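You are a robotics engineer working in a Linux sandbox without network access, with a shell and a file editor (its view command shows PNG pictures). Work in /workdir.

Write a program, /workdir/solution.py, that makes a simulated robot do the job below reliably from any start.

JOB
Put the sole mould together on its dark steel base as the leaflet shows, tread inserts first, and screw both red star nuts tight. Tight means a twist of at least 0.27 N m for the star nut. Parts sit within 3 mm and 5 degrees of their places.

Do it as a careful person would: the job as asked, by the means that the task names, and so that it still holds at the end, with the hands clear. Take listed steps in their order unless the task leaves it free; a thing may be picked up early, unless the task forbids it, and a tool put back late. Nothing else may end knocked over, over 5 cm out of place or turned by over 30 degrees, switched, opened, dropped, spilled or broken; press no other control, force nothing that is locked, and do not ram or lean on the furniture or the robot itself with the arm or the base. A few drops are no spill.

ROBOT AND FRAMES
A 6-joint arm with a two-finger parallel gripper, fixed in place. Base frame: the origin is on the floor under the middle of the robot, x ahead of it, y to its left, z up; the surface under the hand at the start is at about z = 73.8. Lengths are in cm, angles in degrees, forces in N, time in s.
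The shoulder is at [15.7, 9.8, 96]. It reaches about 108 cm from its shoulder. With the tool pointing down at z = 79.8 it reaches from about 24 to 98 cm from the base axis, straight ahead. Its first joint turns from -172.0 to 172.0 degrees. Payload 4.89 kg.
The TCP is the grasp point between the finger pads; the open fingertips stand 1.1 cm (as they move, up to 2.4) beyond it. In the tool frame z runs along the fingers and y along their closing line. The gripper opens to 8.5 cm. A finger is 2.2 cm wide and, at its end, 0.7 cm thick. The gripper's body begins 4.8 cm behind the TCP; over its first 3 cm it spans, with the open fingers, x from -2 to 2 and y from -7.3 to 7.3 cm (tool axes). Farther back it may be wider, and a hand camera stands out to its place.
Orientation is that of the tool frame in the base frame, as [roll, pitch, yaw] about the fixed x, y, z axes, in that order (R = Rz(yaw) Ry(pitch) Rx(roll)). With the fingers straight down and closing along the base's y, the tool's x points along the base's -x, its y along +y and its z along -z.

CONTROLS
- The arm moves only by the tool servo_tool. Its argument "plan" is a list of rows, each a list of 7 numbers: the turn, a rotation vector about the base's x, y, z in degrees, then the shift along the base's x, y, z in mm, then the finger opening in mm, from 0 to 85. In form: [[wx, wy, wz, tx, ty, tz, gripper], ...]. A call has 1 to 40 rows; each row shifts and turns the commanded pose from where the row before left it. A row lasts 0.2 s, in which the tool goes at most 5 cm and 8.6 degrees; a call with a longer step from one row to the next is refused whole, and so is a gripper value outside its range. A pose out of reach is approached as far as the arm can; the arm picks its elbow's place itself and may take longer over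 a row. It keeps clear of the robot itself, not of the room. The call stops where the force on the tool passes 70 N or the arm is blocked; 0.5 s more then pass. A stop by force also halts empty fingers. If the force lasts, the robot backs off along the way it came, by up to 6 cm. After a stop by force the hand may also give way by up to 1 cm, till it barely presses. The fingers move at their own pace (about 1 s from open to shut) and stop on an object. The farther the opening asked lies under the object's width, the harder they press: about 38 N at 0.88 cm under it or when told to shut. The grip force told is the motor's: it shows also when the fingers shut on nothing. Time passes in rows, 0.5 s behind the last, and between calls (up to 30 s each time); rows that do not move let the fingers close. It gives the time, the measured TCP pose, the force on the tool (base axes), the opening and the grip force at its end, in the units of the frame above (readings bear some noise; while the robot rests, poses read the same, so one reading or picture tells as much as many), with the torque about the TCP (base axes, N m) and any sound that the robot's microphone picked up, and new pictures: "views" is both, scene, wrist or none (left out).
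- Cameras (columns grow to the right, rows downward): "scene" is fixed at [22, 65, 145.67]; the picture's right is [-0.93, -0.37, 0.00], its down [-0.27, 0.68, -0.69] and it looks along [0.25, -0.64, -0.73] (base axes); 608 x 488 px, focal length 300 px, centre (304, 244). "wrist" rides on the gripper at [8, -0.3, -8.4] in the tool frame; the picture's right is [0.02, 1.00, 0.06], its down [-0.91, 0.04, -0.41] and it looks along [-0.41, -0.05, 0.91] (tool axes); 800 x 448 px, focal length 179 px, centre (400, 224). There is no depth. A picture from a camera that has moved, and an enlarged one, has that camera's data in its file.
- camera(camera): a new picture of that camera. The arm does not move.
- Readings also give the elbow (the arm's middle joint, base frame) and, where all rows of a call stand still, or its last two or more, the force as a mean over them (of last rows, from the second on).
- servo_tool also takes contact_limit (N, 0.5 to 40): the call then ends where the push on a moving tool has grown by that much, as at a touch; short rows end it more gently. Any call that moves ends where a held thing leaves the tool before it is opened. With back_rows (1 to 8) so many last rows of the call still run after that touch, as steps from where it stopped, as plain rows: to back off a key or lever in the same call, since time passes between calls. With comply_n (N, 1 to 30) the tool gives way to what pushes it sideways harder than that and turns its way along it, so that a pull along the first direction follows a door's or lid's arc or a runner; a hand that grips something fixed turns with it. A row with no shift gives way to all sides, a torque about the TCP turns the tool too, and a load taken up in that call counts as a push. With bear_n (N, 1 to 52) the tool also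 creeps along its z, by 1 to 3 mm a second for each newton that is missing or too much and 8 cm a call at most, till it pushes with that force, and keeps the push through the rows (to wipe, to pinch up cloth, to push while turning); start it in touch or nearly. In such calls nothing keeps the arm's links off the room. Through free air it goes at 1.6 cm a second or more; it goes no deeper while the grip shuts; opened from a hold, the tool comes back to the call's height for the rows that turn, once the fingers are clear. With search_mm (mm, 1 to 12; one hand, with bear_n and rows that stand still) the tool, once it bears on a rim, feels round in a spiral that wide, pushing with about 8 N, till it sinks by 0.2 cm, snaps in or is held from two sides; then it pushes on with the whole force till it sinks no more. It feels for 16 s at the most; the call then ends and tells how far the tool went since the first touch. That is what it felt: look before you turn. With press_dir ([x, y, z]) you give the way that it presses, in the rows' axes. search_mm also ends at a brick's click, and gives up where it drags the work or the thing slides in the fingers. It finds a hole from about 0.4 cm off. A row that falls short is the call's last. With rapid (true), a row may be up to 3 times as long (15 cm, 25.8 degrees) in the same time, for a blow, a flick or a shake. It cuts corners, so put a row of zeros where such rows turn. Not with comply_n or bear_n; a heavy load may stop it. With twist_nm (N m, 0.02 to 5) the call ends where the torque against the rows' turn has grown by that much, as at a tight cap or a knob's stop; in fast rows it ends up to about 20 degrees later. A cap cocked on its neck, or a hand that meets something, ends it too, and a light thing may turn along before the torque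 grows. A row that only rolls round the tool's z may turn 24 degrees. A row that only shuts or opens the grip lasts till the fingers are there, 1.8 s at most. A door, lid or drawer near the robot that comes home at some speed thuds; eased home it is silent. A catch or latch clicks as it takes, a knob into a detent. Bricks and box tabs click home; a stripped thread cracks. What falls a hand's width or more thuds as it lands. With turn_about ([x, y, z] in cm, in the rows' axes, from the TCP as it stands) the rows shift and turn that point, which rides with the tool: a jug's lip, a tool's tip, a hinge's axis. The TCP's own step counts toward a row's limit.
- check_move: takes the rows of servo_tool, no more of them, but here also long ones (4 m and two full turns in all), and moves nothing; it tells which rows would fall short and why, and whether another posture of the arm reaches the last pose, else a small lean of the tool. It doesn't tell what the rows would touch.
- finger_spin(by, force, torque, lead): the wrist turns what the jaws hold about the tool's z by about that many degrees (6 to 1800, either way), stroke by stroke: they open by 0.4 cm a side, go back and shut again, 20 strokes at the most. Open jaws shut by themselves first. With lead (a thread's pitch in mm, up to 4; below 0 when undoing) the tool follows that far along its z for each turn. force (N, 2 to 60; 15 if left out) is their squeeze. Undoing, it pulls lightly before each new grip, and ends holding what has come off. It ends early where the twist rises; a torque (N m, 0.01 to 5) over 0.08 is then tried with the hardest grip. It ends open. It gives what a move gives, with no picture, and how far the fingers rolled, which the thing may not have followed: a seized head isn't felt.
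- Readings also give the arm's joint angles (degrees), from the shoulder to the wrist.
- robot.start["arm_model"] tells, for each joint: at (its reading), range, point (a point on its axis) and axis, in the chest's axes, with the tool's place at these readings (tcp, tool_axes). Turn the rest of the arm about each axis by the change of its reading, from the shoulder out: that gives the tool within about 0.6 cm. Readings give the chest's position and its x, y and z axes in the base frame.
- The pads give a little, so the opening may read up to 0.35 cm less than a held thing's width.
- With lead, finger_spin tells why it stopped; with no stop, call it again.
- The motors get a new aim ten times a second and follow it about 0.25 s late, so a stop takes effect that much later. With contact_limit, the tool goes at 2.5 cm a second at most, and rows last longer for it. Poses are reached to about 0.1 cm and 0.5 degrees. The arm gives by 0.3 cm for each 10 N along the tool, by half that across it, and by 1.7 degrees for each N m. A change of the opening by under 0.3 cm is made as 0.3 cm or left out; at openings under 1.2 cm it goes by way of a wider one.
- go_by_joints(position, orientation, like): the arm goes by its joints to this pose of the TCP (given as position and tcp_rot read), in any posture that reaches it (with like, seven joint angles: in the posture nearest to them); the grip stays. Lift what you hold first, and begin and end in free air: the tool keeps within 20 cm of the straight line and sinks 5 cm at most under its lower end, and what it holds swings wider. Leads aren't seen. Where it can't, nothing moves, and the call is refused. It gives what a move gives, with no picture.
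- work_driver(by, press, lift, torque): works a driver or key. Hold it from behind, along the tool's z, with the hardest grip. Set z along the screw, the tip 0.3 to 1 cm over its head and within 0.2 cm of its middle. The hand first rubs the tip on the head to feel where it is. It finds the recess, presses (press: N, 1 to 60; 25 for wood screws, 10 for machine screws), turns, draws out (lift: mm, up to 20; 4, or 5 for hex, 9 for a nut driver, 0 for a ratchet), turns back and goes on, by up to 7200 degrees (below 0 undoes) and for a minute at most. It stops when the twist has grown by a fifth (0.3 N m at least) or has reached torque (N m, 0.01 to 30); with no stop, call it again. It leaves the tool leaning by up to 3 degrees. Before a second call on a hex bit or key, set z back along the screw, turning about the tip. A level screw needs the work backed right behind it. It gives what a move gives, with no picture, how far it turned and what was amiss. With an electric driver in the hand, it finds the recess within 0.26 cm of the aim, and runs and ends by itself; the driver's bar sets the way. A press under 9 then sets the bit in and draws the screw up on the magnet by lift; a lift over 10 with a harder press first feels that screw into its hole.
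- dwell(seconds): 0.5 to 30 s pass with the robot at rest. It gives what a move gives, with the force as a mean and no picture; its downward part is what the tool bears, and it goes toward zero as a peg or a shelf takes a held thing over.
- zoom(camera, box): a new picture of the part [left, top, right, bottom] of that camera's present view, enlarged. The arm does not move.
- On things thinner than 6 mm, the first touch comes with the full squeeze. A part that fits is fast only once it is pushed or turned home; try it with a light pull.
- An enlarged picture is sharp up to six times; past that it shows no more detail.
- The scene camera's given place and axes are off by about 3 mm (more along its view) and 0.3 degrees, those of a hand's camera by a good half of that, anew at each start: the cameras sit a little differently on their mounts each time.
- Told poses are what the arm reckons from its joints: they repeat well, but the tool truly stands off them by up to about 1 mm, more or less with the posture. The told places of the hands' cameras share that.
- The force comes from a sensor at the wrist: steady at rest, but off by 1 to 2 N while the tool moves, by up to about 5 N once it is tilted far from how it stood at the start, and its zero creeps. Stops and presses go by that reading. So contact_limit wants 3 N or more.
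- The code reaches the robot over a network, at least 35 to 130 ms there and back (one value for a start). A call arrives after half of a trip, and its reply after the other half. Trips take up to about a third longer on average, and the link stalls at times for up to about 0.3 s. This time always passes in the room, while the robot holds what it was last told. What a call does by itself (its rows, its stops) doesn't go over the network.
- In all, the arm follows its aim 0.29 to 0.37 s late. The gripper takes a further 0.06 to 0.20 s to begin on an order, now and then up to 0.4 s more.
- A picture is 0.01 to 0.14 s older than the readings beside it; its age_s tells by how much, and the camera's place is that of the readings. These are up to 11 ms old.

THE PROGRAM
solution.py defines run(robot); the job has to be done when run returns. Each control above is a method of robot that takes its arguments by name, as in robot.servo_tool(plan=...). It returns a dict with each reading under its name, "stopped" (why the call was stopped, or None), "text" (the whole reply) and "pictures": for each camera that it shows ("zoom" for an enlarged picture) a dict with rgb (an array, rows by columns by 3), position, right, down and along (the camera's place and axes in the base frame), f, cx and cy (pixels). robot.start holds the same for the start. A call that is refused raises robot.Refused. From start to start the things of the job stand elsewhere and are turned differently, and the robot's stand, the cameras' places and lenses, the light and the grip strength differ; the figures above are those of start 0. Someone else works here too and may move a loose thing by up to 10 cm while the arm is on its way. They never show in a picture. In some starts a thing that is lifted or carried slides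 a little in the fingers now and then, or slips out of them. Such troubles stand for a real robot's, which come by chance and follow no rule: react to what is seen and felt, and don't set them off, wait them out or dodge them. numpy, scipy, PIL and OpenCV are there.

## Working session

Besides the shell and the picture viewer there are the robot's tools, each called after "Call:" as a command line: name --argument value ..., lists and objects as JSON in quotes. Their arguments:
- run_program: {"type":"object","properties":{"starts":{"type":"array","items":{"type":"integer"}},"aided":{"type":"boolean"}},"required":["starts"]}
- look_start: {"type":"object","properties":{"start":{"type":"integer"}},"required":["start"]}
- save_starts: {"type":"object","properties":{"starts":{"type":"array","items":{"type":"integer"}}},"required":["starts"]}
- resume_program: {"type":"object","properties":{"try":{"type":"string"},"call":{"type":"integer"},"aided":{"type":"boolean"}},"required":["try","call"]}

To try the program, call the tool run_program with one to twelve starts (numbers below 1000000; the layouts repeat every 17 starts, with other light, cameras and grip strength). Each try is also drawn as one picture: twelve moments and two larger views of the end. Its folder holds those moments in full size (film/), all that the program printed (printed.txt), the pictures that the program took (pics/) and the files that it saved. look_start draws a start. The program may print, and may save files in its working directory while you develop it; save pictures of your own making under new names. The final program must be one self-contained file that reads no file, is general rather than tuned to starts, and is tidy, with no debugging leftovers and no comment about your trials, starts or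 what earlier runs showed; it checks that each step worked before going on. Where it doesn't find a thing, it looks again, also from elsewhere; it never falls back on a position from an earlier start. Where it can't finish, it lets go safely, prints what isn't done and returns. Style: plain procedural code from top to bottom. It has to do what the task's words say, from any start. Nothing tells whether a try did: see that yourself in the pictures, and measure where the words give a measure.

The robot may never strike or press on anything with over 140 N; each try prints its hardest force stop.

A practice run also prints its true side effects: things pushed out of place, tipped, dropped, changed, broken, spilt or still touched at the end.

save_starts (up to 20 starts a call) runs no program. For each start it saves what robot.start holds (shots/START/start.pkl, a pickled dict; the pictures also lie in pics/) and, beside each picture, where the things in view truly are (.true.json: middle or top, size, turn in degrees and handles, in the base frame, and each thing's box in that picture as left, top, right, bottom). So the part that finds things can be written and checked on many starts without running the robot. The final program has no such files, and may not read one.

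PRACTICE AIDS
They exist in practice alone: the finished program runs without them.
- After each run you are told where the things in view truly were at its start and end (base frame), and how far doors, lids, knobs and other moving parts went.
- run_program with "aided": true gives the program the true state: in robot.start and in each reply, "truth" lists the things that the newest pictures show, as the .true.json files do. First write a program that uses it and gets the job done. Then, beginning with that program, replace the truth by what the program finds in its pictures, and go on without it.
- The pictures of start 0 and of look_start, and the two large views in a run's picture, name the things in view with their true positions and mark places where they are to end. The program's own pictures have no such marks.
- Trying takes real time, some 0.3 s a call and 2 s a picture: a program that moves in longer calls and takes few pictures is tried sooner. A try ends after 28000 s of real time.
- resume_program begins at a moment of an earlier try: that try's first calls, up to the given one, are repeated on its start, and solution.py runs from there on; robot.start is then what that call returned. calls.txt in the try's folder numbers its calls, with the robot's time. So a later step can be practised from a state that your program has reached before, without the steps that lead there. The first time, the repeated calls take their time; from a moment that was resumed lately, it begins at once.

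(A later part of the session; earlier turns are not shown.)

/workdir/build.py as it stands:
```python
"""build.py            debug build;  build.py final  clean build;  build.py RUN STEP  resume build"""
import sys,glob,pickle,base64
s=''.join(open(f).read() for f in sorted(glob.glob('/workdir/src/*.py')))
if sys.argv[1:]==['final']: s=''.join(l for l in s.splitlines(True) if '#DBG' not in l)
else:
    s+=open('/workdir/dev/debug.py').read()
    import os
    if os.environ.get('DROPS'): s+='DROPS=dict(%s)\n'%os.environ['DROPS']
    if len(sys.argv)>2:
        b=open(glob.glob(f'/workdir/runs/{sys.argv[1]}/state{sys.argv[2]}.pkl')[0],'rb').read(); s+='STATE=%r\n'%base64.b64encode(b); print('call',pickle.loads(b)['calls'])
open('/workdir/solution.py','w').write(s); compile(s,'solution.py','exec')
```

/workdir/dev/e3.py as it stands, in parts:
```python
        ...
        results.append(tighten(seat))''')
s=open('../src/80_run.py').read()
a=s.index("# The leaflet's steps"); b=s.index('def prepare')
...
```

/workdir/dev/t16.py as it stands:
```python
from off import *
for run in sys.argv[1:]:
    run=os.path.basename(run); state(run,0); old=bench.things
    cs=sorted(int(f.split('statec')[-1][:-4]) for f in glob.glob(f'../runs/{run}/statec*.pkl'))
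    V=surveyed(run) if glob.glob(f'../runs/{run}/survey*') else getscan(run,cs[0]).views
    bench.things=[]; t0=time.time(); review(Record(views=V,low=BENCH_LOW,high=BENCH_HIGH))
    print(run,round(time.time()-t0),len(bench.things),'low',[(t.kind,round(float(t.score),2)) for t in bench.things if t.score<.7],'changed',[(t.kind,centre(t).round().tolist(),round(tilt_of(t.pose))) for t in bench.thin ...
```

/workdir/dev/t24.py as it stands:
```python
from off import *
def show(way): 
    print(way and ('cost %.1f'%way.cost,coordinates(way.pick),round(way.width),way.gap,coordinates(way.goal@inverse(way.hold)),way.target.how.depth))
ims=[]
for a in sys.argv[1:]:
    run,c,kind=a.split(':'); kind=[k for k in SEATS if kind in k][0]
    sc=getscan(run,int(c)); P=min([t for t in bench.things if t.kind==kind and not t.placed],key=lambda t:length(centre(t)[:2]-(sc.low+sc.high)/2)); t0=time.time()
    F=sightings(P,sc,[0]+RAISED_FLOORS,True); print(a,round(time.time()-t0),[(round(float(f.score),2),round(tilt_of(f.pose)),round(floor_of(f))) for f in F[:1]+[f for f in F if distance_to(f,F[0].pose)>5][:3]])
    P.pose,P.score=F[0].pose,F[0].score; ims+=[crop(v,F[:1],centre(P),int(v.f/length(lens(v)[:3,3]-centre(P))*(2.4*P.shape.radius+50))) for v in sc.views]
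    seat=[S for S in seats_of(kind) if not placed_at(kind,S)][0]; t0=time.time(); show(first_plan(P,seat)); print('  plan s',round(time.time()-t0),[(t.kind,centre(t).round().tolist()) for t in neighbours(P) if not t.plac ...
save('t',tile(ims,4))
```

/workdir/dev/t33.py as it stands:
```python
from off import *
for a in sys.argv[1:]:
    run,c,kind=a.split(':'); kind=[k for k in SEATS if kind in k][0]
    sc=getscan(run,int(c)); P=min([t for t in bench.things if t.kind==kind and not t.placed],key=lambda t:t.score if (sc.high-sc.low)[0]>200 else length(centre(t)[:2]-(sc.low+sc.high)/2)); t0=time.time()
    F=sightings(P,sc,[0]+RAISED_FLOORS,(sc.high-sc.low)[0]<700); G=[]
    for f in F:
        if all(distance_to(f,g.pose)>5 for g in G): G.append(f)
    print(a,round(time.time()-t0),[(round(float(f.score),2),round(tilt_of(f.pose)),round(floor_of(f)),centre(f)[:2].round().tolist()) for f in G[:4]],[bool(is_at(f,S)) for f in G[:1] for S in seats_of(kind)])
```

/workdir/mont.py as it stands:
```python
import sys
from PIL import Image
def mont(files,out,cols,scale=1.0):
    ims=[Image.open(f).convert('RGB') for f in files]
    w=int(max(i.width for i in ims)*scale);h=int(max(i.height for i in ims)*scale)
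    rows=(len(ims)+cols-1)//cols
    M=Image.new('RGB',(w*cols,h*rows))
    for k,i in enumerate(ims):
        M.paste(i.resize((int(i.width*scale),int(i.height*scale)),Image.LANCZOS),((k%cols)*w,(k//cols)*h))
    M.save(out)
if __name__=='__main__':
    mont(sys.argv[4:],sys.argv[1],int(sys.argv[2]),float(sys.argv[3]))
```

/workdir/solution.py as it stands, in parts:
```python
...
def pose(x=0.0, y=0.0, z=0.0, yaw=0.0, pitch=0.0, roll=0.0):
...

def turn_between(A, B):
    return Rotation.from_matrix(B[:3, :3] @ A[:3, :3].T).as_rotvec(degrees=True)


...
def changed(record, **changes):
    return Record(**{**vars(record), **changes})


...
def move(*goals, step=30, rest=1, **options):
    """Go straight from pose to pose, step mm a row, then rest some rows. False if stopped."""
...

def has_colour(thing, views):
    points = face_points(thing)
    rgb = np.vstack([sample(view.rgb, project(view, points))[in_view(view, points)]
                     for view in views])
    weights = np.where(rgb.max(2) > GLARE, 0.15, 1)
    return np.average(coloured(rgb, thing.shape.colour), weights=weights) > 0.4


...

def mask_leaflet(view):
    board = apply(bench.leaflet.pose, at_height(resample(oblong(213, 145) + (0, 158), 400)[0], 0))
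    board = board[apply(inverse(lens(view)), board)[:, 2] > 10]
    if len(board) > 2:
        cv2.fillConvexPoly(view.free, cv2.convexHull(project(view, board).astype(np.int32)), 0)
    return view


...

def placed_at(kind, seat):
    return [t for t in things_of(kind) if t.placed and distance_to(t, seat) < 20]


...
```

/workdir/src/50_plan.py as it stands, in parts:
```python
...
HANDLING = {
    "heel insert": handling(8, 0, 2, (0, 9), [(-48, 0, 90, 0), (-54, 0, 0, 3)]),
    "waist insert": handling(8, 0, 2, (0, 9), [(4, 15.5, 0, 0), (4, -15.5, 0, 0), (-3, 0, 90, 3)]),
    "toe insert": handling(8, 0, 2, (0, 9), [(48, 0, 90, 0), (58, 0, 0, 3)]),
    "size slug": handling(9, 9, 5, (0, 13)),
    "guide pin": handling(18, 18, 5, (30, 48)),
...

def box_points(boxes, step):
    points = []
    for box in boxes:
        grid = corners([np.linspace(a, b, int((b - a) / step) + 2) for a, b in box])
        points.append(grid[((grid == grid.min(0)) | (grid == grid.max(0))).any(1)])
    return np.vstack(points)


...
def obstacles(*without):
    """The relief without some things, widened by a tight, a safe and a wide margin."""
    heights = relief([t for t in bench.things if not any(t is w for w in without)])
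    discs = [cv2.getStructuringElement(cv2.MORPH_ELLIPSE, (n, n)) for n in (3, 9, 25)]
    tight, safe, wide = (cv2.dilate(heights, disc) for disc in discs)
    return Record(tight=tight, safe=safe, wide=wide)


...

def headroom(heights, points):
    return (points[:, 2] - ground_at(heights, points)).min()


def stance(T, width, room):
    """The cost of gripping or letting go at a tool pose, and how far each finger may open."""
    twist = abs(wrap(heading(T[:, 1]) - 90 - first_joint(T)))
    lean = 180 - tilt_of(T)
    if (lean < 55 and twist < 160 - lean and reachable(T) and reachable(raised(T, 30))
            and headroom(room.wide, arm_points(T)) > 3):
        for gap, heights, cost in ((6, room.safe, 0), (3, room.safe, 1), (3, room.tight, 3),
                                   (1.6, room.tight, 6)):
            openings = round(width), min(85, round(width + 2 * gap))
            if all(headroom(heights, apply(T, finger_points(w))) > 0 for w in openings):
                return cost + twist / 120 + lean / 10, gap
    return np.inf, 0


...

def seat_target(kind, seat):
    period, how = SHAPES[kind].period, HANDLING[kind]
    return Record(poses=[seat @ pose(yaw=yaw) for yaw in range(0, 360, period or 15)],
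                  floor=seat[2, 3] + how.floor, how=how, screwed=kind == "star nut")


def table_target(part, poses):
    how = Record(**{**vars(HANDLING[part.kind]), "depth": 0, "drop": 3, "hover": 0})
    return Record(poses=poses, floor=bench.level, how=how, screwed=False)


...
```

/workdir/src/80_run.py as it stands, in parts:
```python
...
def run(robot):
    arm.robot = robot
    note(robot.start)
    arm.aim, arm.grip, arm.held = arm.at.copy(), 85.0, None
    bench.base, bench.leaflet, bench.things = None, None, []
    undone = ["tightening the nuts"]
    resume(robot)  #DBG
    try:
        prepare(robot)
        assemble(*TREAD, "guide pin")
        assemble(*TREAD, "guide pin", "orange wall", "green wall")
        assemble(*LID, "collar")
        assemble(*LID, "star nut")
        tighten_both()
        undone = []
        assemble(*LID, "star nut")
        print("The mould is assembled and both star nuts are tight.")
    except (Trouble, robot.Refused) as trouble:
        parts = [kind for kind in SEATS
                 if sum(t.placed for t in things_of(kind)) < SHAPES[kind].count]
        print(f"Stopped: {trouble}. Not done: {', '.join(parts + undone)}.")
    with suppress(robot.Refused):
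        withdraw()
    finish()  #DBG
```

```bash
cd /workdir/dev && cat off.py | head -40; cat t8.py; cat debug.py
```

```text
import glob,pickle,time,sys,os
os.environ['OPENBLAS_NUM_THREADS']='1'
for f in sorted(glob.glob('/workdir/src/*.py')): exec(compile(open(f).read(),f,'exec'))
exec(open('/workdir/dev/debug.py').read()); print=_print
np.set_printoptions(suppress=True,precision=2,linewidth=170)
NAMES={'toe tread insert':'toe insert','waist tread insert':'waist insert','heel tread insert':'heel insert','copper size slug':'size slug','green dotted mould wall':'green wall','orange dotted mould wall':'orange wall','mould top plate':'top plate','clamp collar':'collar','mould leaflet':'leaflet'}
def load(s):
    L=pickle.load(open(glob.glob(f'/workdir/runs/00[89]_start{s}/log.pkl')[0],'rb')); V={}; T=[]; eye.error=np.eye(4)
    for v in L:
        for t in v['truth'] or []:
            t['kind']=NAMES.get(t['name'],t['name']); t['c']=np.array(t['centre'])*10
            if not any(u['kind']==t['kind'] and length(u['c']-t['c'])<10 for u in T): T.append(t)
        if 'rgb' in v:
            arm.at=v['at']; arm.reply={'gripper_width':v['width']/10}; V.setdefault(v['name'],[]).append(make_view(v))
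    return V,T
def save(n,im): cv2.imwrite('/workdir/pics/'+n+'.png',np.ascontiguousarray(im[...,::-1]))
def draw(view,things,others=()):
    im=view.rgb.copy()
    for t in things:
        P=model_edges(t,view)[0]
        if len(P):
            for u in project(view,P): cv2.circle(im,tuple(np.round(u*16).astype(int)),12,(0,255,0),-1,cv2.LINE_AA,4)
    im[cv2.morphologyEx(view.free,cv2.MORPH_GRADIENT,np.ones((2,2)))>0]=(255,0,255)
    return im
def tile(ims,n):
    ims=ims+[0*ims[0]]*(-len(ims)%n); return np.vstack([np.hstack(ims[i:i+n]) for i in range(0,len(ims),n)])
def setup(s):
    V,T=load(s); B,eye.error=pickle.load(open('/workdir/dev/bases.pkl','rb'))[s]
    return V,T,changed(make_thing("base",B),score=1)
import json
def truth(s):
    V,T=load(s)
    for f in glob.glob(f'/workdir/shots/{s}/pics/*.true.json')+glob.glob(f'/workdir/shots/{s+17}/pics/*.true.json')+glob.glob(f'/workdir/shots/{s+34}/pics/*.true.json'):
        for t in json.load(open(f))['things']:
            t['kind']=NAMES.get(t['name'],t['name']); t['c']=np.array(t['centre'])*10
            if not any(u['kind']==t['kind'] and length((u['c']-t['c'])[:2])<35 for u in T): t['far']=1; T.append(t)
    return T
def world(s):
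    V,T,b=setup(s); bench.base=b; bench.level=b.pose[2,3]-24
    th,L=pickle.load(open('/workdir/dev/world%s.pkl'%'ab'[s>8],'rb'))[s]; bench.leaflet=make_thing('leaflet',L)
from off import *
def examine(p): pass
def carry(part,way):
    c=coordinates(way.pick); e=coordinates(way.goal@inverse(way.hold)); i=int(way.target.how.depth==0)
    if i or abs(c[4:]).max()>1 or way.gap<3 or way.end_gap<3 or way.cost>14: out.append(f'{part.kind}:{i} lean {c[4]:.0f}/{c[5]:.0f}>{e[4]:.0f} gap {way.gap}/{way.end_gap} drop {way.drop:.1f} c {way.cost:.0f}')
    part.pose=way.goal; part.score=.9
def drag(w,press,shift):
    low=apply(press,finger_points(0)); low=low[low[:,2]<low[:,2].min()+.01].mean(0)-centre(w)
    out.append(f'drag {w.kind} {shift[:2].round()} lean {coordinates(press)[4]:.0f} {low.round()}'); w.pose=pose(*shift)@w.pose; w.drags+=1
import off; off.carry=carry; off.drag=drag; off.examine=off.recover=examine
for s in map(int,sys.argv[1:]):
    world(s); t0=time.time(); out=[]
    [install(k,T) for k in SEATS for T in seats_of(k)]
    print(s,round(time.time()-t0),'; '.join(out))


import pickle, time, os, resource
np.set_printoptions(suppress=True, precision=2, linewidth=200)
CALLS=[0]; SHOTS=[0]; T0=[time.time(), time.process_time()]
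DROP=[0]; TRUTH=[None]; DROPPED=[]; RNG=np.random.default_rng()
def arm_drop(part,goals):
    P=globals().get('DROPS',{})
    if not any(p is part for p in DROPPED) and RNG.random()<P.get(part.kind.split()[-1],P.get('all',0)):
        n=sum(len(between(A,B,32))-1 for A,B in zip([arm.aim]+goals,goals)); DROP[0]=int(RNG.integers(max(1,n//3),n+1)); print('   DROP',DROP[0],'of',n)
    DROPPED.append(part)
def snapshot():
    return dict(eye=vars(eye),arm=(arm.aim,arm.grip),calls=CALLS[0],level=bench.level,
        things=[{k:v for k,v in vars(t).items() if k!='shape'} for t in [bench.base,bench.leaflet,*bench.things]])
def dump_scan(scan):
    pickle.dump(dict(snapshot(),views=[pack(v) for v in scan.views],low=scan.low,high=scan.high,truth=TRUTH[0]),open('statec%d.pkl'%CALLS[0],'wb'))
    print('  scan c%d'%CALLS[0],(scan.low+scan.high)/2,'r',round((scan.high-scan.low)[0]/2))
class Counted:
    def __init__(s, r): s.r=r
    def __getattr__(s, n):
        f=getattr(s.r,n)
        if n in('start','Refused'): return f
        def g(**k):
            assert time.time()-T0[0]<6500,'debug time limit'
            CALLS[0]+=1
            if DROP[0] and n=='servo_tool':
                i=min(DROP[0],len(k['plan'])-3,30); DROP[0]=0; w=min(85,opening()+7)
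                f(plan=k['plan'][:i]+[p[:6]+[w] for p in k['plan'][i:i+3]]+[[0]*6+[w]]*2); CALLS[0]+=1
                r=f(plan=[[0]*6+[arm.grip]]); r['stopped']='practice drop'; arm.grip=max(arm.grip,10*r['gripper_width']-3) if 0 else arm.grip
            else: r=f(**k)
            if r.get('truth'): TRUTH[0]=r['truth']
            for line in r['text'].split('\n'):
                if 'sound' in line or 'thud' in line: print('   !!',CALLS[0],line[:200])
            if r.get('stopped') and 'contact_limit' not in k and 'bear_n' not in k and n=='servo_tool': print('   !! stopped',CALLS[0],r['stopped'])
            return r
        return g
def resume(robot):
    arm.robot=Counted(robot); T0[0]=time.time()
    if 'STATE' not in globals(): return 0
    import base64
    globals()['prepare']=lambda r: None
    st=pickle.loads(base64.b64decode(STATE)); vars(eye).update(st['eye']); arm.aim,arm.grip=st['arm']; CALLS[0]=st['calls']
    mk=lambda d: Record(**{'drags':0,'failed_grips':[],**d},shape=SHAPES[d['kind']])
    bench.level=st['level']; bench.base,bench.leaflet,*bench.things=map(mk,st['things'])
    if any(t.placed for t in things_of('top plate')):
        for k in list(SEATS)[:7]: SEATS[k]=[]
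def checkpoint():
    done=sum(t.placed for t in bench.things); done=str(done)+'b'*os.path.exists('state%d.pkl'%done)
    pickle.dump(dict(done=done,eye=vars(eye),arm=(arm.aim,arm.grip),calls=CALLS[0],level=bench.level,
        things=[{k:v for k,v in vars(t).items() if k!='shape'} for t in [bench.base,bench.leaflet,*bench.things]]),open('state%s.pkl'%done,'wb'))
    print('== step',done,'calls',CALLS[0],'real %.0f cpu %.0f'%(time.time()-T0[0],time.process_time()-T0[1]),'MB',resource.getrusage(0).ru_maxrss//1000)
def extra():
    return [l for l in arm.reply['text'].split('\n') if l.split(':')[0] not in ('time','position','tcp_rot','contact_force','mean force','ft_torque','gripper_width','grip_force','joint angles','elbow','chest position','chest axes',"joints allow a turn about the tool's z of")]
def pack(view):
    d=dict(vars(view)); d['rgb']=cv2.imencode('.png',view.rgb)[1]; d['free']=cv2.imencode('.png',view.free)[1]; return d
def dump_world():
    print('world',len(bench.things),'leaflet %.2f'%bench.leaflet.score,'missing',[k for k in LARGE_KINDS+SMALL_KINDS if len(things_of(k))<SHAPES[k].count],'odd',[(t.kind,round(tilt_of(t.pose)),round(floor_of(t))) for t in bench.things if tilt_of(t.pose)>3 or abs(floor_of(t))>2.5 and t.kind!='guide pin'],'min score %.2f'%min(t.score for t in bench.things))
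def shot(name,views,things):
    for view in views:
        im=view.rgb.copy()
        for t in things:
            P=model_edges(t,view)[0]
            if len(P):
                for u in project(view,P): cv2.circle(im,tuple(np.round(u*16).astype(int).tolist()),16,(0,255,0),-1,cv2.LINE_AA,4)
        im[cv2.morphologyEx(view.free,cv2.MORPH_GRADIENT,np.ones((2,2)))>0]=(255,0,255)
        n='d%03d_%s_%s'%(SHOTS[0],name,things[0].kind.replace(' ','') if things else 'none'); SHOTS[0]+=1
        cv2.putText(im,n,(8,22),0,.7,(255,255,0),2); cv2.imwrite(n+'.jpg',im[...,::-1])
        d=dict(vars(view)); d['rgb']=cv2.imencode('.png',view.rgb)[1]; d['free']=cv2.imencode('.png',view.free)[1]
        pickle.dump(dict(view=d,things=[(t.kind,t.pose) for t in things],error=eye.error,hold=arm.hold,width=opening()),open(n+'.pkl','wb'))
LOG=[]; _print=print
def print(*a):
    line=' '.join(map(str,a)); open('log.txt','a').write(line+'\n')
    if (line.startswith(('Stopped','The mould','END')) or 'trying again' in line and 'practice drop' not in line) and line not in LOG: _print(line[:110]); LOG.append(line)
def finish():
    print('END calls',CALLS[0],'real %.0f cpu %.0f'%(time.time()-T0[0],time.process_time()-T0[1]),'MB',resource.getrusage(0).ru_maxrss//1000)

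_install=install
def install(kind,seat):
    try: _install(kind,seat)
    except Trouble as e:
        if 'DROPS' not in globals() or kind not in ('vent pin','sprue bush','size slug','guide pin'): raise
        print('Stopped FAILED',kind,e,'calls',CALLS[0])
        p=min([t for t in bench.things if t.kind==kind and not t.placed],key=lambda t:t.score); p.pose,p.score,p.placed,p.fake=seat,1,True,1
_inspect=inspect
def inspect(parts): return _inspect([p for p in parts if not hasattr(p,'fake')])
```

```bash
cd /workdir/dev && (timeout 500 python t8.py 0 1 3 13 > /tmp/r1.txt 2>&1 & timeout 500 python t16.py 030_start58 026_start55 > /tmp/r2.txt 2>&1 & timeout 500 python t24.py 025_start42:521:vent 024_start38:358:slug > /tmp/r3.txt 2>&1 & timeout 500 python t33.py 024_start42:844:collar > /tmp/r4.txt 2>&1 & wait); for i in 1 2 3 4; do echo "--- $i"; tail -c 1500 /tmp/r$i.txt; done
```

```text
--- 1
0 35 drag heel insert [-6. 34.] lean -30 [-0.  0.  5.]; heel insert:1 lean -10/-0>-10 gap 6/6 drop 0.0 c 7; sprue bush:0 lean -20/0>-20 gap 6/6 drop 0.3 c 10
1 6 heel insert:0 lean 10/-0>10 gap 6/3 drop 0.0 c 11; drag orange wall [-12. -33.] lean 0 [ 0. -0.  7.]
3 33 drag waist insert [-66.  24.] lean -20 [0. 0. 5.]; waist insert:0 lean -0/0>0 gap 6/1.6 drop 0.0 c 11; vent pin:1 lean -0/-0>0 gap 6/6 drop 0.0 c 3; vent pin:0 lean 37/0>-53 gap 6/6 drop 3.7 c 22
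13 12 vent pin:1 lean 53/0>-37 gap 6/6 drop 2.3 c 23; vent pin:0 lean 37/0>-53 gap 6/6 drop 3.7 c 22; collar:0 lean -30/0>-30 gap 6/6 drop 0.0 c 14
--- 2
030_start58 46 20 low [('vent pin', 0.6)] changed [('vent pin', [656.0, 237.0, 761.0], 30)]
026_start55 31 20 low [('rack', 0.69)] changed []
--- 3
025_start42:521:vent 1 [(0.87, 87, 0), (0.57, 91, 1), (0.44, 94, 1), (0.42, 91, 0)]
('cost 19.1', array([639.14, 135.01, 768.9 , -14.45,  -0.  ,  -0.  ]), 14, 3, array([537.35, 313.56, 768.92,  19.71,  -3.  ,  -0.44]), 0)
  plan s 14 [('base', [558.0, 51.0, 751.0])]
024_start38:358:slug 0 [(0.84, 93, -1), (0.65, 88, 0), (0.46, 0, 0), (0.4, 90, 1)]
('cost 26.7', array([ 617.77, -275.05,  769.79,  -85.56,   -0.  ,   -0.  ]), 20, 3, array([ 626.83, -371.14,  770.57,  -96.72,   -3.46,    0.78]), 0)
  plan s 7 [('base', [596.0, -120.0, 753.0]), ('green wall', [712.0, -197.0, 747.0])]
--- 4
024_start42:844:collar 12 [(0.52, 84, 24, [493.0, 60.0]), (0.44, 69, -4, [641.0, -184.0])] [False, False]
```

```bash
cd /workdir && ls; ls pics | head -80; sed 's#/workdir/src/#/workdir/src_before_tidy/#' dev/off.py > /tmp/off.py; cp dev/t33.py /tmp/t33.py; cat dev/t33.py
```

```text
build.py
dev
lg.sh
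mont.py
pics
runs
shots
solution.py
src
src_before_tidy
start0
a.png
b.png
m1.png
m2.png
m3.png
t.png
from off import *
for a in sys.argv[1:]:
    run,c,kind=a.split(':'); kind=[k for k in SEATS if kind in k][0]
    sc=getscan(run,int(c)); P=min([t for t in bench.things if t.kind==kind and not t.placed],key=lambda t:t.score if (sc.high-sc.low)[0]>200 else length(centre(t)[:2]-(sc.low+sc.high)/2)); t0=time.time()
    F=sightings(P,sc,[0]+RAISED_FLOORS,(sc.high-sc.low)[0]<700); G=[]
    for f in F:
        if all(distance_to(f,g.pose)>5 for g in G): G.append(f)
    print(a,round(time.time()-t0),[(round(float(f.score),2),round(tilt_of(f.pose)),round(floor_of(f)),centre(f)[:2].round().tolist()) for f in G[:4]],[bool(is_at(f,S)) for f in G[:1] for S in seats_of(kind)])
```

```bash
cd /tmp && timeout 300 python t33.py 024_start42:844:collar; ls /workdir/runs | head -20; ls /workdir/runs/001*/ /workdir/runs/001*/pics | head -40
```

```text
024_start42:844:collar 5 [(0.52, 84, 24, [493.0, 60.0]), (0.44, 69, -4, [641.0, -184.0])] [False, False]
002_start0
004_start0
005_start0
006_start0
007_start0
008_start0
008_start1
008_start2
008_start3
008_start4
008_start5
008_start6
008_start7
008_start8
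009_start10
009_start11
009_start12
009_start13
009_start14
009_start15ls: cannot access '/workdir/runs/001*/': No such file or directory
ls: cannot access '/workdir/runs/001*/pics': No such file or directory
```

```bash
cd /workdir && ls runs/002_start0 runs/002_start0/pics runs/004_start0/pics | head -60
```

```text
runs/002_start0:
calls.txt
film
film.png
pics
printed.txt
solution.py

runs/002_start0/pics:
000_scene.json
000_scene.png
000_wrist.json
000_wrist.png
001_zoom.json
001_zoom.png
002_zoom.json
002_zoom.png
003_zoom.json
003_zoom.png
004_zoom.json
004_zoom.png

runs/004_start0/pics:
000_scene.json
000_scene.png
000_wrist.json
000_wrist.png
003_wrist.json
003_wrist.png
006_wrist.json
006_wrist.png
011_wrist.json
011_wrist.png
013_wrist.json
013_wrist.png
014_scene.json
014_scene.png
015_zoom.json
015_zoom.png
016_zoom.json
016_zoom.png
```

```bash
cd /workdir && python mont.py pics/m1.png 2 0.8 runs/002_start0/pics/00[1-4]_zoom.png runs/004_start0/pics/01[56]_zoom.png; ls -la pics
```

```text
total 9832
drwxr-xr-x 2 agent agent    4096 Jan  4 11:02 .
drwxr-xr-x 9 agent agent    4096 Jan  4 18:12 ..
-rw-r--r-- 1 agent agent  300895 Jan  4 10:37 a.png
-rw-r--r-- 1 agent agent 1709752 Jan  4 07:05 b.png
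-rw-r--r-- 1 agent agent 1954294 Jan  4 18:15 m1.png
-rw-r--r-- 1 agent agent 3376591 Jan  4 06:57 m2.png
-rw-r--r-- 1 agent agent 1917071 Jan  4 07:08 m3.png
-rw-r--r-- 1 agent agent  784449 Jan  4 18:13 t.png
```

View /workdir/pics/m1.png

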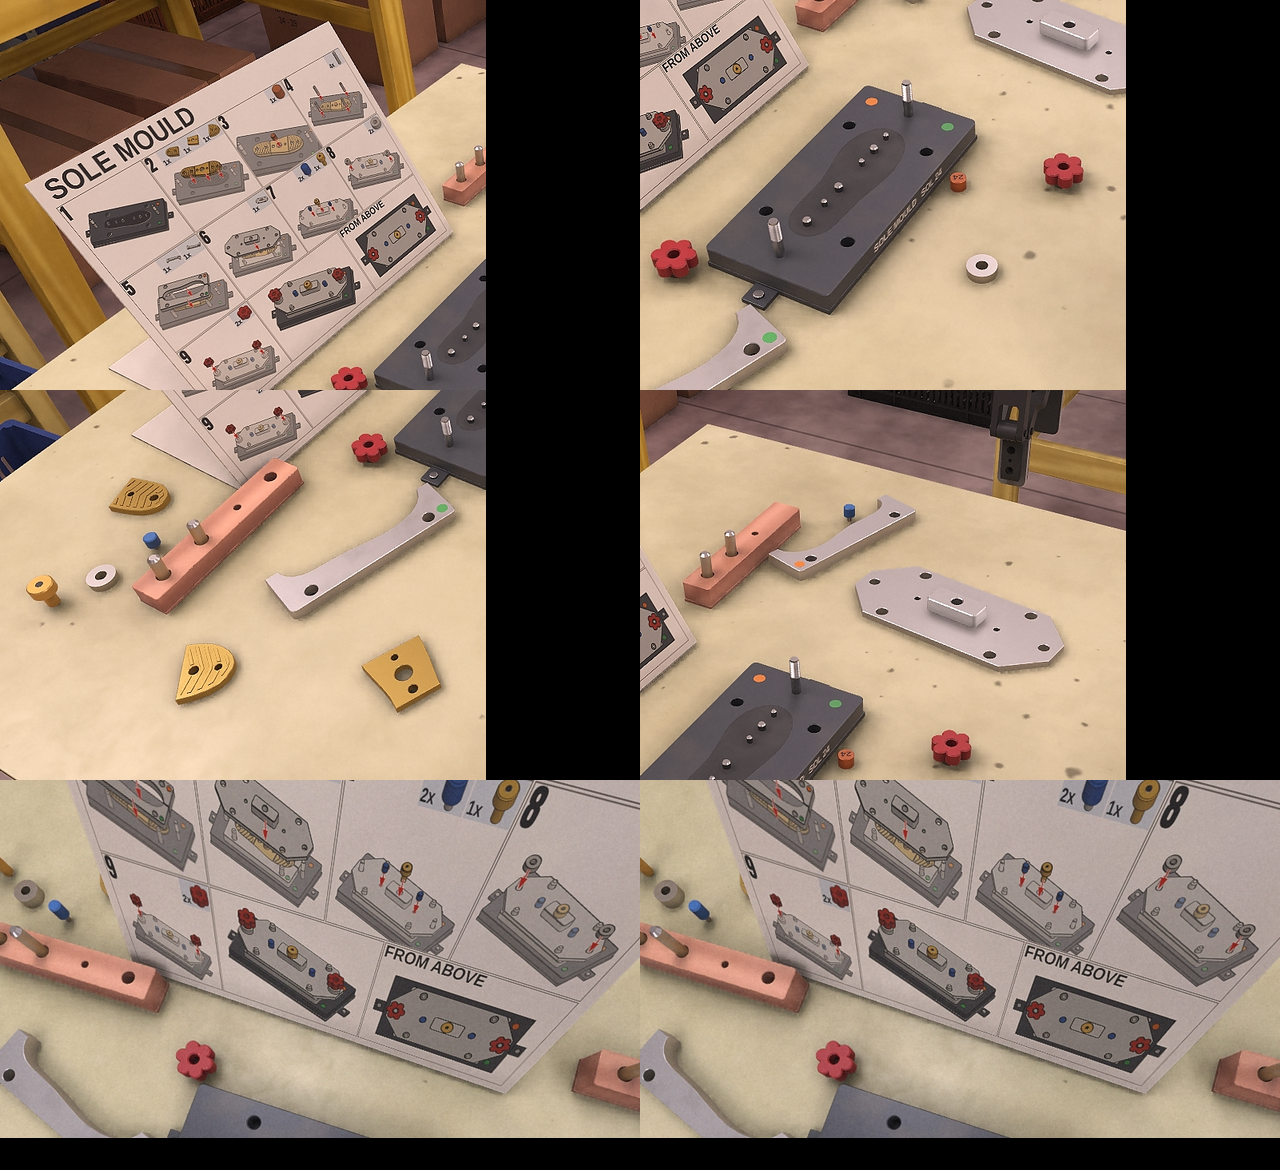

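```bash
cd /workdir && python - <<'E'
import re,glob
docs={
'pose':'The pose at this place, turned about the fixed x, y and z axes in that order.',
'turn_between':'The rotation vector that turns the pose A into B.',
'note':'Keep a reply of the robot, and the tool pose that it tells.',
'first_joint':"The angle of the arm's first joint at a tool pose.",
'holding':'Whether something keeps the fingers well apart from the opening asked.',
'project':'The pixels at which a view shows these points.',
'has_colour':"Whether enough of the thing's upper face has its colour in the views.",
'things_of':'The things of these kinds that count as seen.',
'is_at':'Whether the thing was seen at the pose T.',
'mask_leaflet':'The view without the leaflet, whose drawings look like parts.',
'box_points':'Points on the faces of these boxes, at most step mm apart.',
'headroom':'How far the points stay above a map of heights.',
'seat_target':'A seat as the end of a move, with all turns in which the part fits it.',
'table_target':'Poses on the table as the end of a move.',
'travel':'Go to a tool pose, clear of the obstacles.',
'let_go':'Open the fingers by this gap a side, and lift them off the held part.',
'placed_at':'The part that was put in this seat, in a list; empty if there is none.',
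'run':"Do the job in the leaflet's order; earlier parts are checked again after each stage.",
'changed':'A copy of the record with some fields changed.',
}
for f in sorted(glob.glob('src/*.py')):
    s=open(f).read()
    for n,d in docs.items():
        s=re.sub(r'(?m)^(def %s\([^\n]*\):\n)(?!    """)'%n,lambda m:m.group(1)+'    """%s"""\n'%d,s)
    open(f,'w').write(s)
s=open('src/80_run.py').read()
s=s.replace("    except (Trouble, robot.Refused) as trouble:\n","    except Exception as trouble:    # whatever went wrong, the hand still has to let go\n")
open('src/80_run.py','w').write(s)
s=open('src/50_plan.py').read()
s=s.replace('''Record(**{**vars(HANDLING[part.kind]), "depth": 0, "drop": 3, "hover": 0})''','changed(HANDLING[part.kind], depth=0, drop=3, hover=0)')
open('src/50_plan.py','w').write(s)
E
sed -i 's/^        parts = \[kind for kind in SEATS$/        import traceback; print(traceback.format_exc())  #DBG\n&/' src/80_run.py; tail -25 src/80_run.py; python build.py final && awk 'length>100' solution.py; python build.py
```

```text
    arm.robot = robot
    note(robot.start)
    arm.aim, arm.grip, arm.held = arm.at.copy(), 85.0, None
    bench.base, bench.leaflet, bench.things = None, None, []
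    undone = ["tightening the nuts"]
    resume(robot)  #DBG
    try:
        prepare(robot)
        assemble(*TREAD, "guide pin")
        assemble(*TREAD, "guide pin", "orange wall", "green wall")
        assemble(*LID, "collar")
        assemble(*LID, "star nut")
        tighten_both()
        undone = []
        assemble(*LID, "star nut")
        print("The mould is assembled and both star nuts are tight.")
    except Exception as trouble:    # whatever went wrong, the hand still has to let go
        import traceback; print(traceback.format_exc())  #DBG
        parts = [kind for kind in SEATS
                 if sum(t.placed for t in things_of(kind)) < SHAPES[kind].count]
        print(f"Stopped: {trouble}. Not done: {', '.join(parts + undone)}.")
    with suppress(robot.Refused):
        withdraw()
    finish()  #DBG
```

Call:
run_program --starts '[67,68,69,70,71,72]'

```text
start 67: the program ran to its end; ended at 1382 s after 615 calls; force stops 0; side effects: none; picture: runs/032_start67/film.png
truly, at the start (base frame, cm): toe tread insert middle [43.0, 47.9, 73.9], turned 58.0 degrees; waist tread insert middle [67.0, -4.1, 73.9], turned -135.0 degrees; heel tread insert middle [57.4, 46.6, 73.9], turned 59.0 degrees; green dotted mould wall middle [54.6, 34.3, 74.1], turned 3.0 degrees; orange dotted mould wall middle [66.2, -33.5, 74.1], turned -91.0 degrees; mould top plate middle [45.5, -42.9, 74.6], turned -157.0 degrees; guide pin middle [70.9, 35.0, 76.3], turned 179.0 degrees; guide pin middle [70.8, 30.0, 76.3], turned 179.0 degrees; vent pin middle [71.4, 7.8, 74.4], turned 154.0 degrees; sprue bush middle [45.2, 19.2, 75.0], turned -95.0 degrees; clamp collar middle [44.6, 1.2, 73.9], turned 29.0 degrees; guide pin middle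 [75.0, -29.0, 76.3], turned 179.0 degrees; guide pin middle [74.9, -34.0, 76.3], turned 179.0 degrees; vent pin middle [71.2, -20.3, 74.4], turned 164.0 degrees; clamp collar middle [46.7, -22.1, 73.9], turned 63.0 degrees; star nut middle [81.6, 41.7, 74.5], turned -87.0 degrees
truly, at the end (base frame, cm): green dotted mould wall middle [53.0, -4.2, 76.5], turned -90.0 degrees; orange dotted mould wall middle [58.7, -4.2, 76.5], turned -90.0 degrees; mould top plate middle [55.8, -4.3, 78.4], turned 89.0 degrees; guide pin middle [51.5, 2.8, 76.5], turned 149.0 degrees; guide pin middle [60.3, 2.7, 76.5], turned 145.0 degrees; vent pin middle [55.9, 1.0, 78.2], turned 77.0 degrees; sprue bush middle [55.8, -4.2, 79.1], turned -125.0 degrees; guide pin middle [60.2, -11.3, 76.5], turned 146.0 degrees; guide pin middle [51.4, -11.2, 76.5], turned 179.0 degrees; vent pin middle [55.8, -9.5, 78.2], turned 62.0 degrees; clamp collar middle [55.7, -15.4, 78.5], turned 79.0 degrees; star nut middle [56.0, 6.8, 80.0], turned 8.0 degrees; star nut middle [55.7, -15.4, 80.0], turned 50.0 degrees; mould leaflet middle [84.2, -2.3, 86.7], turned -91.0 degrees
waist insert: the fingers met something on the way down; trying again
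vent pin: it has shifted too far in the fingers; trying again
The mould is assembled and both star nuts are tight.
END calls 615 real 1239 cpu 116 MB 270

start 68: the program ran to its end; ended at 1374 s after 561 calls; force stops 0; side effects: none; picture: runs/032_start68/film.png
truly, at the start (base frame, cm): toe tread insert middle [72.8, 40.5, 74.2], turned -149.0 degrees; waist tread insert middle [55.5, 34.2, 74.2], turned -34.0 degrees; heel tread insert middle [93.9, 25.7, 74.2], turned 10.0 degrees; copper size slug middle [55.4, -8.9, 74.4], turned 26.0 degrees; green dotted mould wall middle [67.2, 22.8, 74.5], turned -115.0 degrees; orange dotted mould wall middle [71.4, -46.2, 74.5], turned 67.0 degrees; mould top plate middle [53.5, -35.8, 75.0], turned 167.0 degrees; guide pin middle [82.7, 34.2, 76.7], turned 174.0 degrees; guide pin middle [82.2, 29.2, 76.7], turned 174.0 degrees; vent pin middle [88.0, 30.6, 74.8], turned -90.0 degrees; sprue bush middle [92.6, 39.8, 75.4], turned -55.0 degrees; clamp collar middle [49.0, 0.8, 74.2], turned 75.0 degrees; guide pin middle [81.2, -30.0, 76.7], turned 174.0 degrees; guide pin middle [80.7, -34.9, 76.7], turned 174.0 degrees; vent pin middle [72.8, -50.8, 74.8], turned 131.0 degrees; clamp collar middle [90.0, 35.9, 74.2], turned -80.0 degrees
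truly, at the end (base frame, cm): green dotted mould wall middle [61.4, -3.2, 76.9], turned -95.0 degrees; orange dotted mould wall middle [67.1, -3.8, 76.9], turned -96.0 degrees; mould top plate middle [64.2, -3.6, 78.8], turned 84.0 degrees; guide pin middle [60.6, 3.8, 76.9], turned 163.0 degrees; guide pin middle [69.4, 2.9, 76.9], turned 159.0 degrees; vent pin middle [64.7, 1.6, 78.6], turned 175.0 degrees; sprue bush middle [64.2, -3.5, 79.5], turned -66.0 degrees; guide pin middle [68.0, -11.0, 76.9], turned -156.0 degrees; guide pin middle [59.2, -10.1, 76.9], turned -173.0 degrees; vent pin middle [63.7, -8.7, 78.6], turned 95.0 degrees; clamp collar middle [63.2, -14.6, 78.8], turned -127.0 degrees; star nut middle [65.4, 7.4, 80.3], turned -163.0 degrees; star nut middle [63.2, -14.7, 80.3], turned -145.0 degrees; mould leaflet middle [90.3, -1.3, 87.0], turned -98.0 degrees
The mould is assembled and both star nuts are tight.
END calls 561 real 1282 cpu 150 MB 271

start 69: the program ran to its end; ended at 1190 s after 528 calls; force stops 0; side effects: none; picture: runs/032_start69/film.png
truly, at the start (base frame, cm): toe tread insert middle [63.2, 42.6, 74.3], turned -3.0 degrees; waist tread insert middle [34.8, 1.1, 74.3], turned -81.0 degrees; heel tread insert middle [34.9, -6.0, 74.3], turned -172.0 degrees; copper size slug middle [41.7, 34.7, 74.5], turned -145.0 degrees; green dotted mould wall middle [62.6, -40.3, 74.5], turned -97.0 degrees; orange dotted mould wall middle [64.6, 19.7, 74.5], turned -89.0 degrees; mould top plate middle [39.5, -32.0, 75.0], turned -4.0 degrees; guide pin middle [70.4, 29.8, 76.7], turned -178.0 degrees; guide pin middle [70.6, 24.8, 76.7], turned -178.0 degrees; vent pin middle [58.2, 22.7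, 74.8], turned 54.0 degrees; sprue bush middle [55.4, 17.7, 75.4], turned 127.0 degrees; clamp collar middle [70.2, -10.8, 74.3], turned 156.0 degrees; guide pin middle [78.1, -33.9, 76.7], turned -178.0 degrees; guide pin middle [78.4, -38.9, 76.7], turned -178.0 degrees; clamp collar middle [79.1, 31.9, 74.3], turned -63.0 degrees; star nut middle [54.6, 26.9, 74.9], turned 57.0 degrees
truly, at the end (base frame, cm): green dotted mould wall middle [54.8, -10.3, 76.9], turned -87.0 degrees; orange dotted mould wall middle [60.5, -10.2, 76.9], turned -87.0 degrees; mould top plate middle [57.6, -10.3, 78.8], turned -87.0 degrees; guide pin middle [52.9, -3.5, 76.9], turned 137.0 degrees; guide pin middle [61.7, -3.1, 76.9], turned 168.0 degrees; vent pin middle [57.3, -5.0, 78.6], turned -37.0 degrees; sprue bush middle [57.6, -10.2, 79.5], turned 123.0 degrees; guide pin middle [62.3, -17.1, 76.9], turned 168.0 degrees; guide pin middle [53.5, -17.5, 76.9], turned -178.0 degrees; vent pin middle [57.8, -15.5, 78.6], turned -163.0 degrees; clamp collar middle [58.1, -21.4, 78.9], turned -115.0 degrees; star nut middle [58.1, -21.4, 80.4], turned 148.0 degrees; star nut middle [57.1, 0.8, 80.4], turned -110.0 degrees; mould leaflet middle [87.7, -8.3, 87.1], turned -91.0 degrees
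The mould is assembled and both star nuts are tight.
END calls 528 real 1096 cpu 82 MB 270

start 70: the program ran to its end; ended at 1349 s after 621 calls; force stops 0; side effects: none; picture: runs/032_start70/film.png
truly, at the start (base frame, cm): toe tread insert middle [35.7, 2.2, 74.9], turned 77.0 degrees; waist tread insert middle [34.9, -12.6, 74.9], turned 132.0 degrees; heel tread insert middle [77.2, 27.9, 74.9], turned 148.0 degrees; copper size slug middle [69.4, -34.8, 75.1], turned 62.0 degrees; green dotted mould wall middle [72.9, -62.2, 75.1], turned 166.0 degrees; orange dotted mould wall middle [68.7, -12.9, 75.1], turned -98.0 degrees; mould top plate middle [42.2, -50.4, 75.6], turned 180.0 degrees; guide pin middle [69.6, 23.4, 77.3], turned 179.0 degrees; guide pin middle [69.5, 18.4, 77.3], turned 179.0 degrees; vent pin middle [77.5, 8.3, 75.4], turned 110.0 degrees; sprue bush middle [58.0, 31.2, 76.0], turned 26.0 degrees; clamp collar middle [59.1, -31.9, 74.9], turned -82.0 degrees; guide pin middle [73.5, -40.7, 77.3], turned 179.0 degrees; guide pin middle [73.4, -45.7, 77.3], turned 179.0 degrees; vent pin middle [66.6, -32.1, 75.4], turned 23.0 degrees; clamp collar middle [63.6, 27.8, 74.9], turned 24.0 degrees
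truly, at the end (base frame, cm): green dotted mould wall middle [51.6, -15.8, 77.5], turned -90.0 degrees; orange dotted mould wall middle [57.3, -15.9, 77.5], turned -91.0 degrees; mould top plate middle [54.4, -15.8, 79.4], turned 89.0 degrees; guide pin middle [50.1, -8.8, 77.5], turned 135.0 degrees; guide pin middle [58.9, -8.9, 77.5], turned 149.0 degrees; vent pin middle [54.3, -21.0, 79.2], turned 33.0 degrees; sprue bush middle [54.4, -15.8, 80.3], turned 5.0 degrees; guide pin middle [58.7, -22.9, 77.5], turned -166.0 degrees; guide pin middle [50.0, -22.8, 77.5], turned 179.0 degrees; vent pin middle [54.5, -10.6, 79.2], turned 17.0 degrees; clamp collar middle [54.3, -26.9, 79.5], turned -35.0 degrees; star nut middle [54.6, -4.7, 81.0], turned 123.0 degrees; star nut middle [54.2, -26.9, 81.0], turned 51.0 degrees; mould leaflet middle [86.6, -19.2, 87.7], turned -91.0 degrees
heel insert: it could not be lifted; trying again
toe insert: it could not be lifted; trying again
orange wall: the arm was stopped on its way: stopped in row 5: the held thing left the tool; the commanded pos
The mould is assembled and both star nuts are tight.
END calls 621 real 1204 cpu 93 MB 270

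start 71: the program ran to its end; ended at 1297 s after 567 calls; force stops 0; side effects: none; picture: runs/032_start71/film.png
truly, at the start (base frame, cm): toe tread insert middle [72.4, 42.3, 75.3], turned -23.0 degrees; waist tread insert middle [88.9, 28.5, 75.3], turned 77.0 degrees; heel tread insert middle [46.1, 38.9, 75.3], turned 36.0 degrees; copper size slug middle [68.6, -15.6, 75.5], turned -53.0 degrees; green dotted mould wall middle [61.7, -35.1, 75.5], turned 111.0 degrees; orange dotted mould wall middle [57.7, 24.0, 75.5], turned -76.0 degrees; mould top plate middle [38.1, -34.7, 76.0], turned -114.0 degrees; guide pin middle [71.6, 32.5, 77.7], turned 179.0 degrees; guide pin middle [71.5, 27.5, 77.7], turned 179.0 degrees; vent pin middle [66.7, 35.4, 75.8], turned -73.0 degrees; sprue bush middle [66.5, -3.6, 76.4], turned 55.0 degrees; clamp collar middle [49.8, 29.7, 75.3], turned 109.0 degrees; guide pin middle [75.6, -31.6, 77.7], turned 179.0 degrees; guide pin middle [75.5, -36.6, 77.7], turned 179.0 degrees; vent pin middle [66.5, -48.2, 75.5], turned -159.0 degrees; clamp collar middle [47.2, 4.2, 75.3], turned -15.0 degrees
truly, at the end (base frame, cm): green dotted mould wall middle [53.6, -6.7, 77.9], turned -91.0 degrees; orange dotted mould wall middle [59.4, -6.7, 77.9], turned -91.0 degrees; mould top plate middle [56.4, -6.7, 79.8], turned -91.0 degrees; guide pin middle [52.1, 0.3, 77.9], turned 145.0 degrees; guide pin middle [61.0, 0.2, 77.9], turned 149.0 degrees; vent pin middle [56.5, -1.4, 79.6], turned -163.0 degrees; sprue bush middle [56.5, -6.6, 80.5], turned 54.0 degrees; clamp collar middle [56.4, -17.8, 79.9], turned 65.0 degrees; guide pin middle [60.8, -13.8, 77.9], turned 179.0 degrees;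 guide pin middle [51.9, -13.7, 77.9], turned 178.0 degrees; vent pin middle [56.4, -11.8, 79.6], turned -87.0 degrees; star nut middle [56.3, -17.9, 81.4], turned 152.0 degrees; star nut middle [56.6, 4.3, 81.4], turned -52.0 degrees; mould leaflet middle [87.3, 1.2, 88.1], turned -94.0 degrees
The mould is assembled and both star nuts are tight.
END calls 567 real 1185 cpu 116 MB 267

start 72: the program ran to its end; ended at 1276 s after 612 calls; force stops 0; side effects: none; picture: runs/032_start72/film.png
truly, at the start (base frame, cm): toe tread insert middle [48.3, 1.2, 74.5], turned 52.0 degrees; waist tread insert middle [79.0, 39.2, 74.5], turned -7.0 degrees; heel tread insert middle [71.0, 35.1, 74.5], turned -5.0 degrees; copper size slug middle [58.1, -33.0, 74.7], turned 99.0 degrees; green dotted mould wall middle [72.1, -19.8, 74.8], turned -88.0 degrees; orange dotted mould wall middle [43.9, 9.9, 74.8], turned -5.0 degrees; mould top plate middle [38.2, -46.0, 75.3], turned -61.0 degrees; guide pin middle [78.6, 25.5, 77.0], turned 173.0 degrees; guide pin middle [78.0, 20.5, 77.0], turned 173.0 degrees; sprue bush middle [56.8, 29.5, 75.7], turned -158.0 degrees; clamp collar middle [67.8, 8.7, 74.5], turned -88.0 degrees; guide pin middle [76.1, -38.7, 77.0], turned 173.0 degrees; guide pin middle [75.6, -43.6, 77.0], turned 173.0 degrees; clamp collar middle [67.0, 15.1, 74.5], turned 134.0 degrees; star nut middle [52.4, 16.9, 75.1], turned -103.0 degrees; star nut middle [49.5, -16.5, 75.1], turned -141.0 degrees
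truly, at the end (base frame, cm): green dotted mould wall middle [56.8, -11.8, 77.2], turned -97.0 degrees; orange dotted mould wall middle [62.5, -12.3, 77.2], turned -97.0 degrees; mould top plate middle [59.6, -12.0, 79.1], turned -97.0 degrees; guide pin middle [56.0, -4.6, 77.2], turned 144.0 degrees; guide pin middle [64.8, -5.6, 77.2], turned 140.0 degrees; vent pin middle [60.2, -6.8, 78.9], turned -106.0 degrees; sprue bush middle [59.6, -12.0, 79.8], turned 142.0 degrees; clamp collar middle [60.9, -1.0, 79.1], turned -109.0 degrees; guide pin middle [63.2, -19.5, 77.2], turned 173.0 degrees; guide pin middle [54.4, -18.5, 77.2], turned 173.0 degrees; vent pin middle [59.0, -17.2, 78.9], turned 67.0 degrees; clamp collar middle [58.4, -23.0, 79.1], turned 98.0 degrees; star nut middle [58.3, -23.1, 80.6], turned -35.0 degrees; star nut middle [60.9, -1.0, 80.6], turned -4.0 degrees; mould leaflet middle [90.8, -15.7, 87.4], turned -97.0 degrees
toe insert: the arm was stopped on its way: stopped in row 8: the held thing left the tool; the commanded pose
vent pin: the fingers did not close on it; trying again
The mould is assembled and both star nuts are tight.
END calls 612 real 1123 cpu 86 MB 269
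```

```bash
cd /workdir && grep -n -A22 '^sprue bush' runs/032_start70/log.txt | cut -c1-220; grep 'inspect sprue' runs/032_start*/log.txt | cut -c1-200
```

```text
222:sprue bush t 748.8 calls 442 at [579.83 311.96 770.34] tilt 0 cost 3.2 pick [579.83 311.96 788.84  14.83  -0.     0.  ] gaps 6 6 put [ 543.97 -158.34  829.75  -30.94    0.      0.  ] depth 21
223-  close look 0.95 [-0.23  0.24 -0.14] [-0.   -0.   -0.21]
224-  at pick [0.02 0.31 0.9 ] [ 0.39  0.1  -0.33] [-1.2, -0.6, 0.7]
225-  gripped 23.8 of 23.9 35.7 [-1.2, -0.5, 1.0]
226-  lifted 23.8 [-1.1, -0.1, 0.1] [0.01, -0.15, -0.01]
227-  hold 0.9 [-0.13  0.36  0.39] [ 0.06 -0.96  0.  ] 23.8
228-  over [ 543.93 -158.75] [ 0.57  0.45 24.07] [-0.07 -0.38 -0.  ] drop 1.5 [-1.0, -0.4, -0.1] 777.6
229-  down [ 544.4 -158.6] 2.0 [-1.6, -0.2, 6.2] [0.04, -0.22, 0.01] None 781.0
230-  twist 25
231-  down [ 544.1 -158.4] -0.2 [-1.6, -0.2, 3.0] [-0.01, -0.25, -0.01] None 783.8
232-  after 0.99 [0.58 0.47 0.  ] [-0.    0.    0.17]
233-  scan c470 [ 544.55 -157.86] r 42
234-  examine [(99, 0, 42.4), (98, 0, 42.4), (98, 0, 43.9)]
235-== step 14 calls 470 real 760 cpu 82 MB 270
236-collar t 792.9 calls 470 at [ 590.14 -319.22  748.89] tilt 0 cost 4.2 pick [ 590.14 -319.22  769.14  -74.98   -0.      0.  ] gaps 6 6 put [545.8  -47.35 814.5  -15.94  -0.     0.  ] depth 18
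237-  close look 1.0 [-0.18 -0.01 -0.15] [ 0.    0.   -0.16]
238-  at pick [-0.47  0.74  0.89] [ 0.24  0.27 -0.02] [-1.3, 0.1, 0.6]
239-  gripped 27.7 of 27.9 35.5 [-1.1, -0.1, 0.7]
240-  lifted 27.7 [-1.2, -0.4, -0.5] [0.05, -0.16, 0.0]
241-  hold 0.99 [-0.46  0.33 -0.25] [0.01 0.12 0.  ] 27.7
242-  over [545.67 -47.66] [-0.07  0.46 20.63] [0.22 0.07 0.  ] drop 2.5 [-1.0, -0.4, -0.6] 818.0
243-  down [546.1 -47.4] -0.6 [-1.2, -0.1, -0.1] [0.01, -0.15, 0.01] None 820.9
244-  after 0.88 [0.68 0.28 0.  ] [-0.    0.   -0.07]
runs/032_start67/log.txt:  inspect sprue bush 0.89 [-0.42 -0.01  0.29]
runs/032_start67/log.txt:  inspect sprue bush 0.85 [-0.43  0.08  0.18]
runs/032_start67/log.txt:  inspect sprue bush 0.87 [-0.17  0.32  0.4 ]
runs/032_start67/log.txt:  inspect sprue bush 0.87 [-0.14  0.26  0.04]
runs/032_start68/log.txt:  inspect sprue bush 0.85 [-0.41  0.26  0.22]
runs/032_start68/log.txt:  inspect sprue bush 0.77 [-0.66  0.3  -0.16]
runs/032_start68/log.txt:  inspect sprue bush 0.68 [-0.2   0.86 -0.03]
runs/032_start69/log.txt:  inspect sprue bush 0.95 [-0.33  0.44  0.36]
runs/032_start69/log.txt:  inspect sprue bush 0.96 [-0.32  0.4  -0.11]
runs/032_start69/log.txt:  inspect sprue bush 0.94 [-0.14  0.71  0.05]
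runs/032_start70/log.txt:  inspect sprue bush 0.97 [-0.14  0.61  1.69]
runs/032_start70/log.txt:  inspect sprue bush 0.96 [-0.09  0.28  1.78]
runs/032_start70/log.txt:  inspect sprue bush 0.96 [-0.34  0.54  1.68]
runs/032_start71/log.txt:  inspect sprue bush 0.92 [-0.03  1.18  0.24]
runs/032_start71/log.txt:  inspect sprue bush 0.94 [-0.02  1.09  0.01]
runs/032_start71/log.txt:  inspect sprue bush 0.92 [-0.11  1.57 -0.31]
runs/032_start72/log.txt:  inspect sprue bush 0.95 [-0.2   0.49  0.62]
runs/032_start72/log.txt:  inspect sprue bush 0.96 [ 0.01  0.46 -0.39]
runs/032_start72/log.txt:  inspect sprue bush 0.96 [-0.13  0.53  0.19]
```

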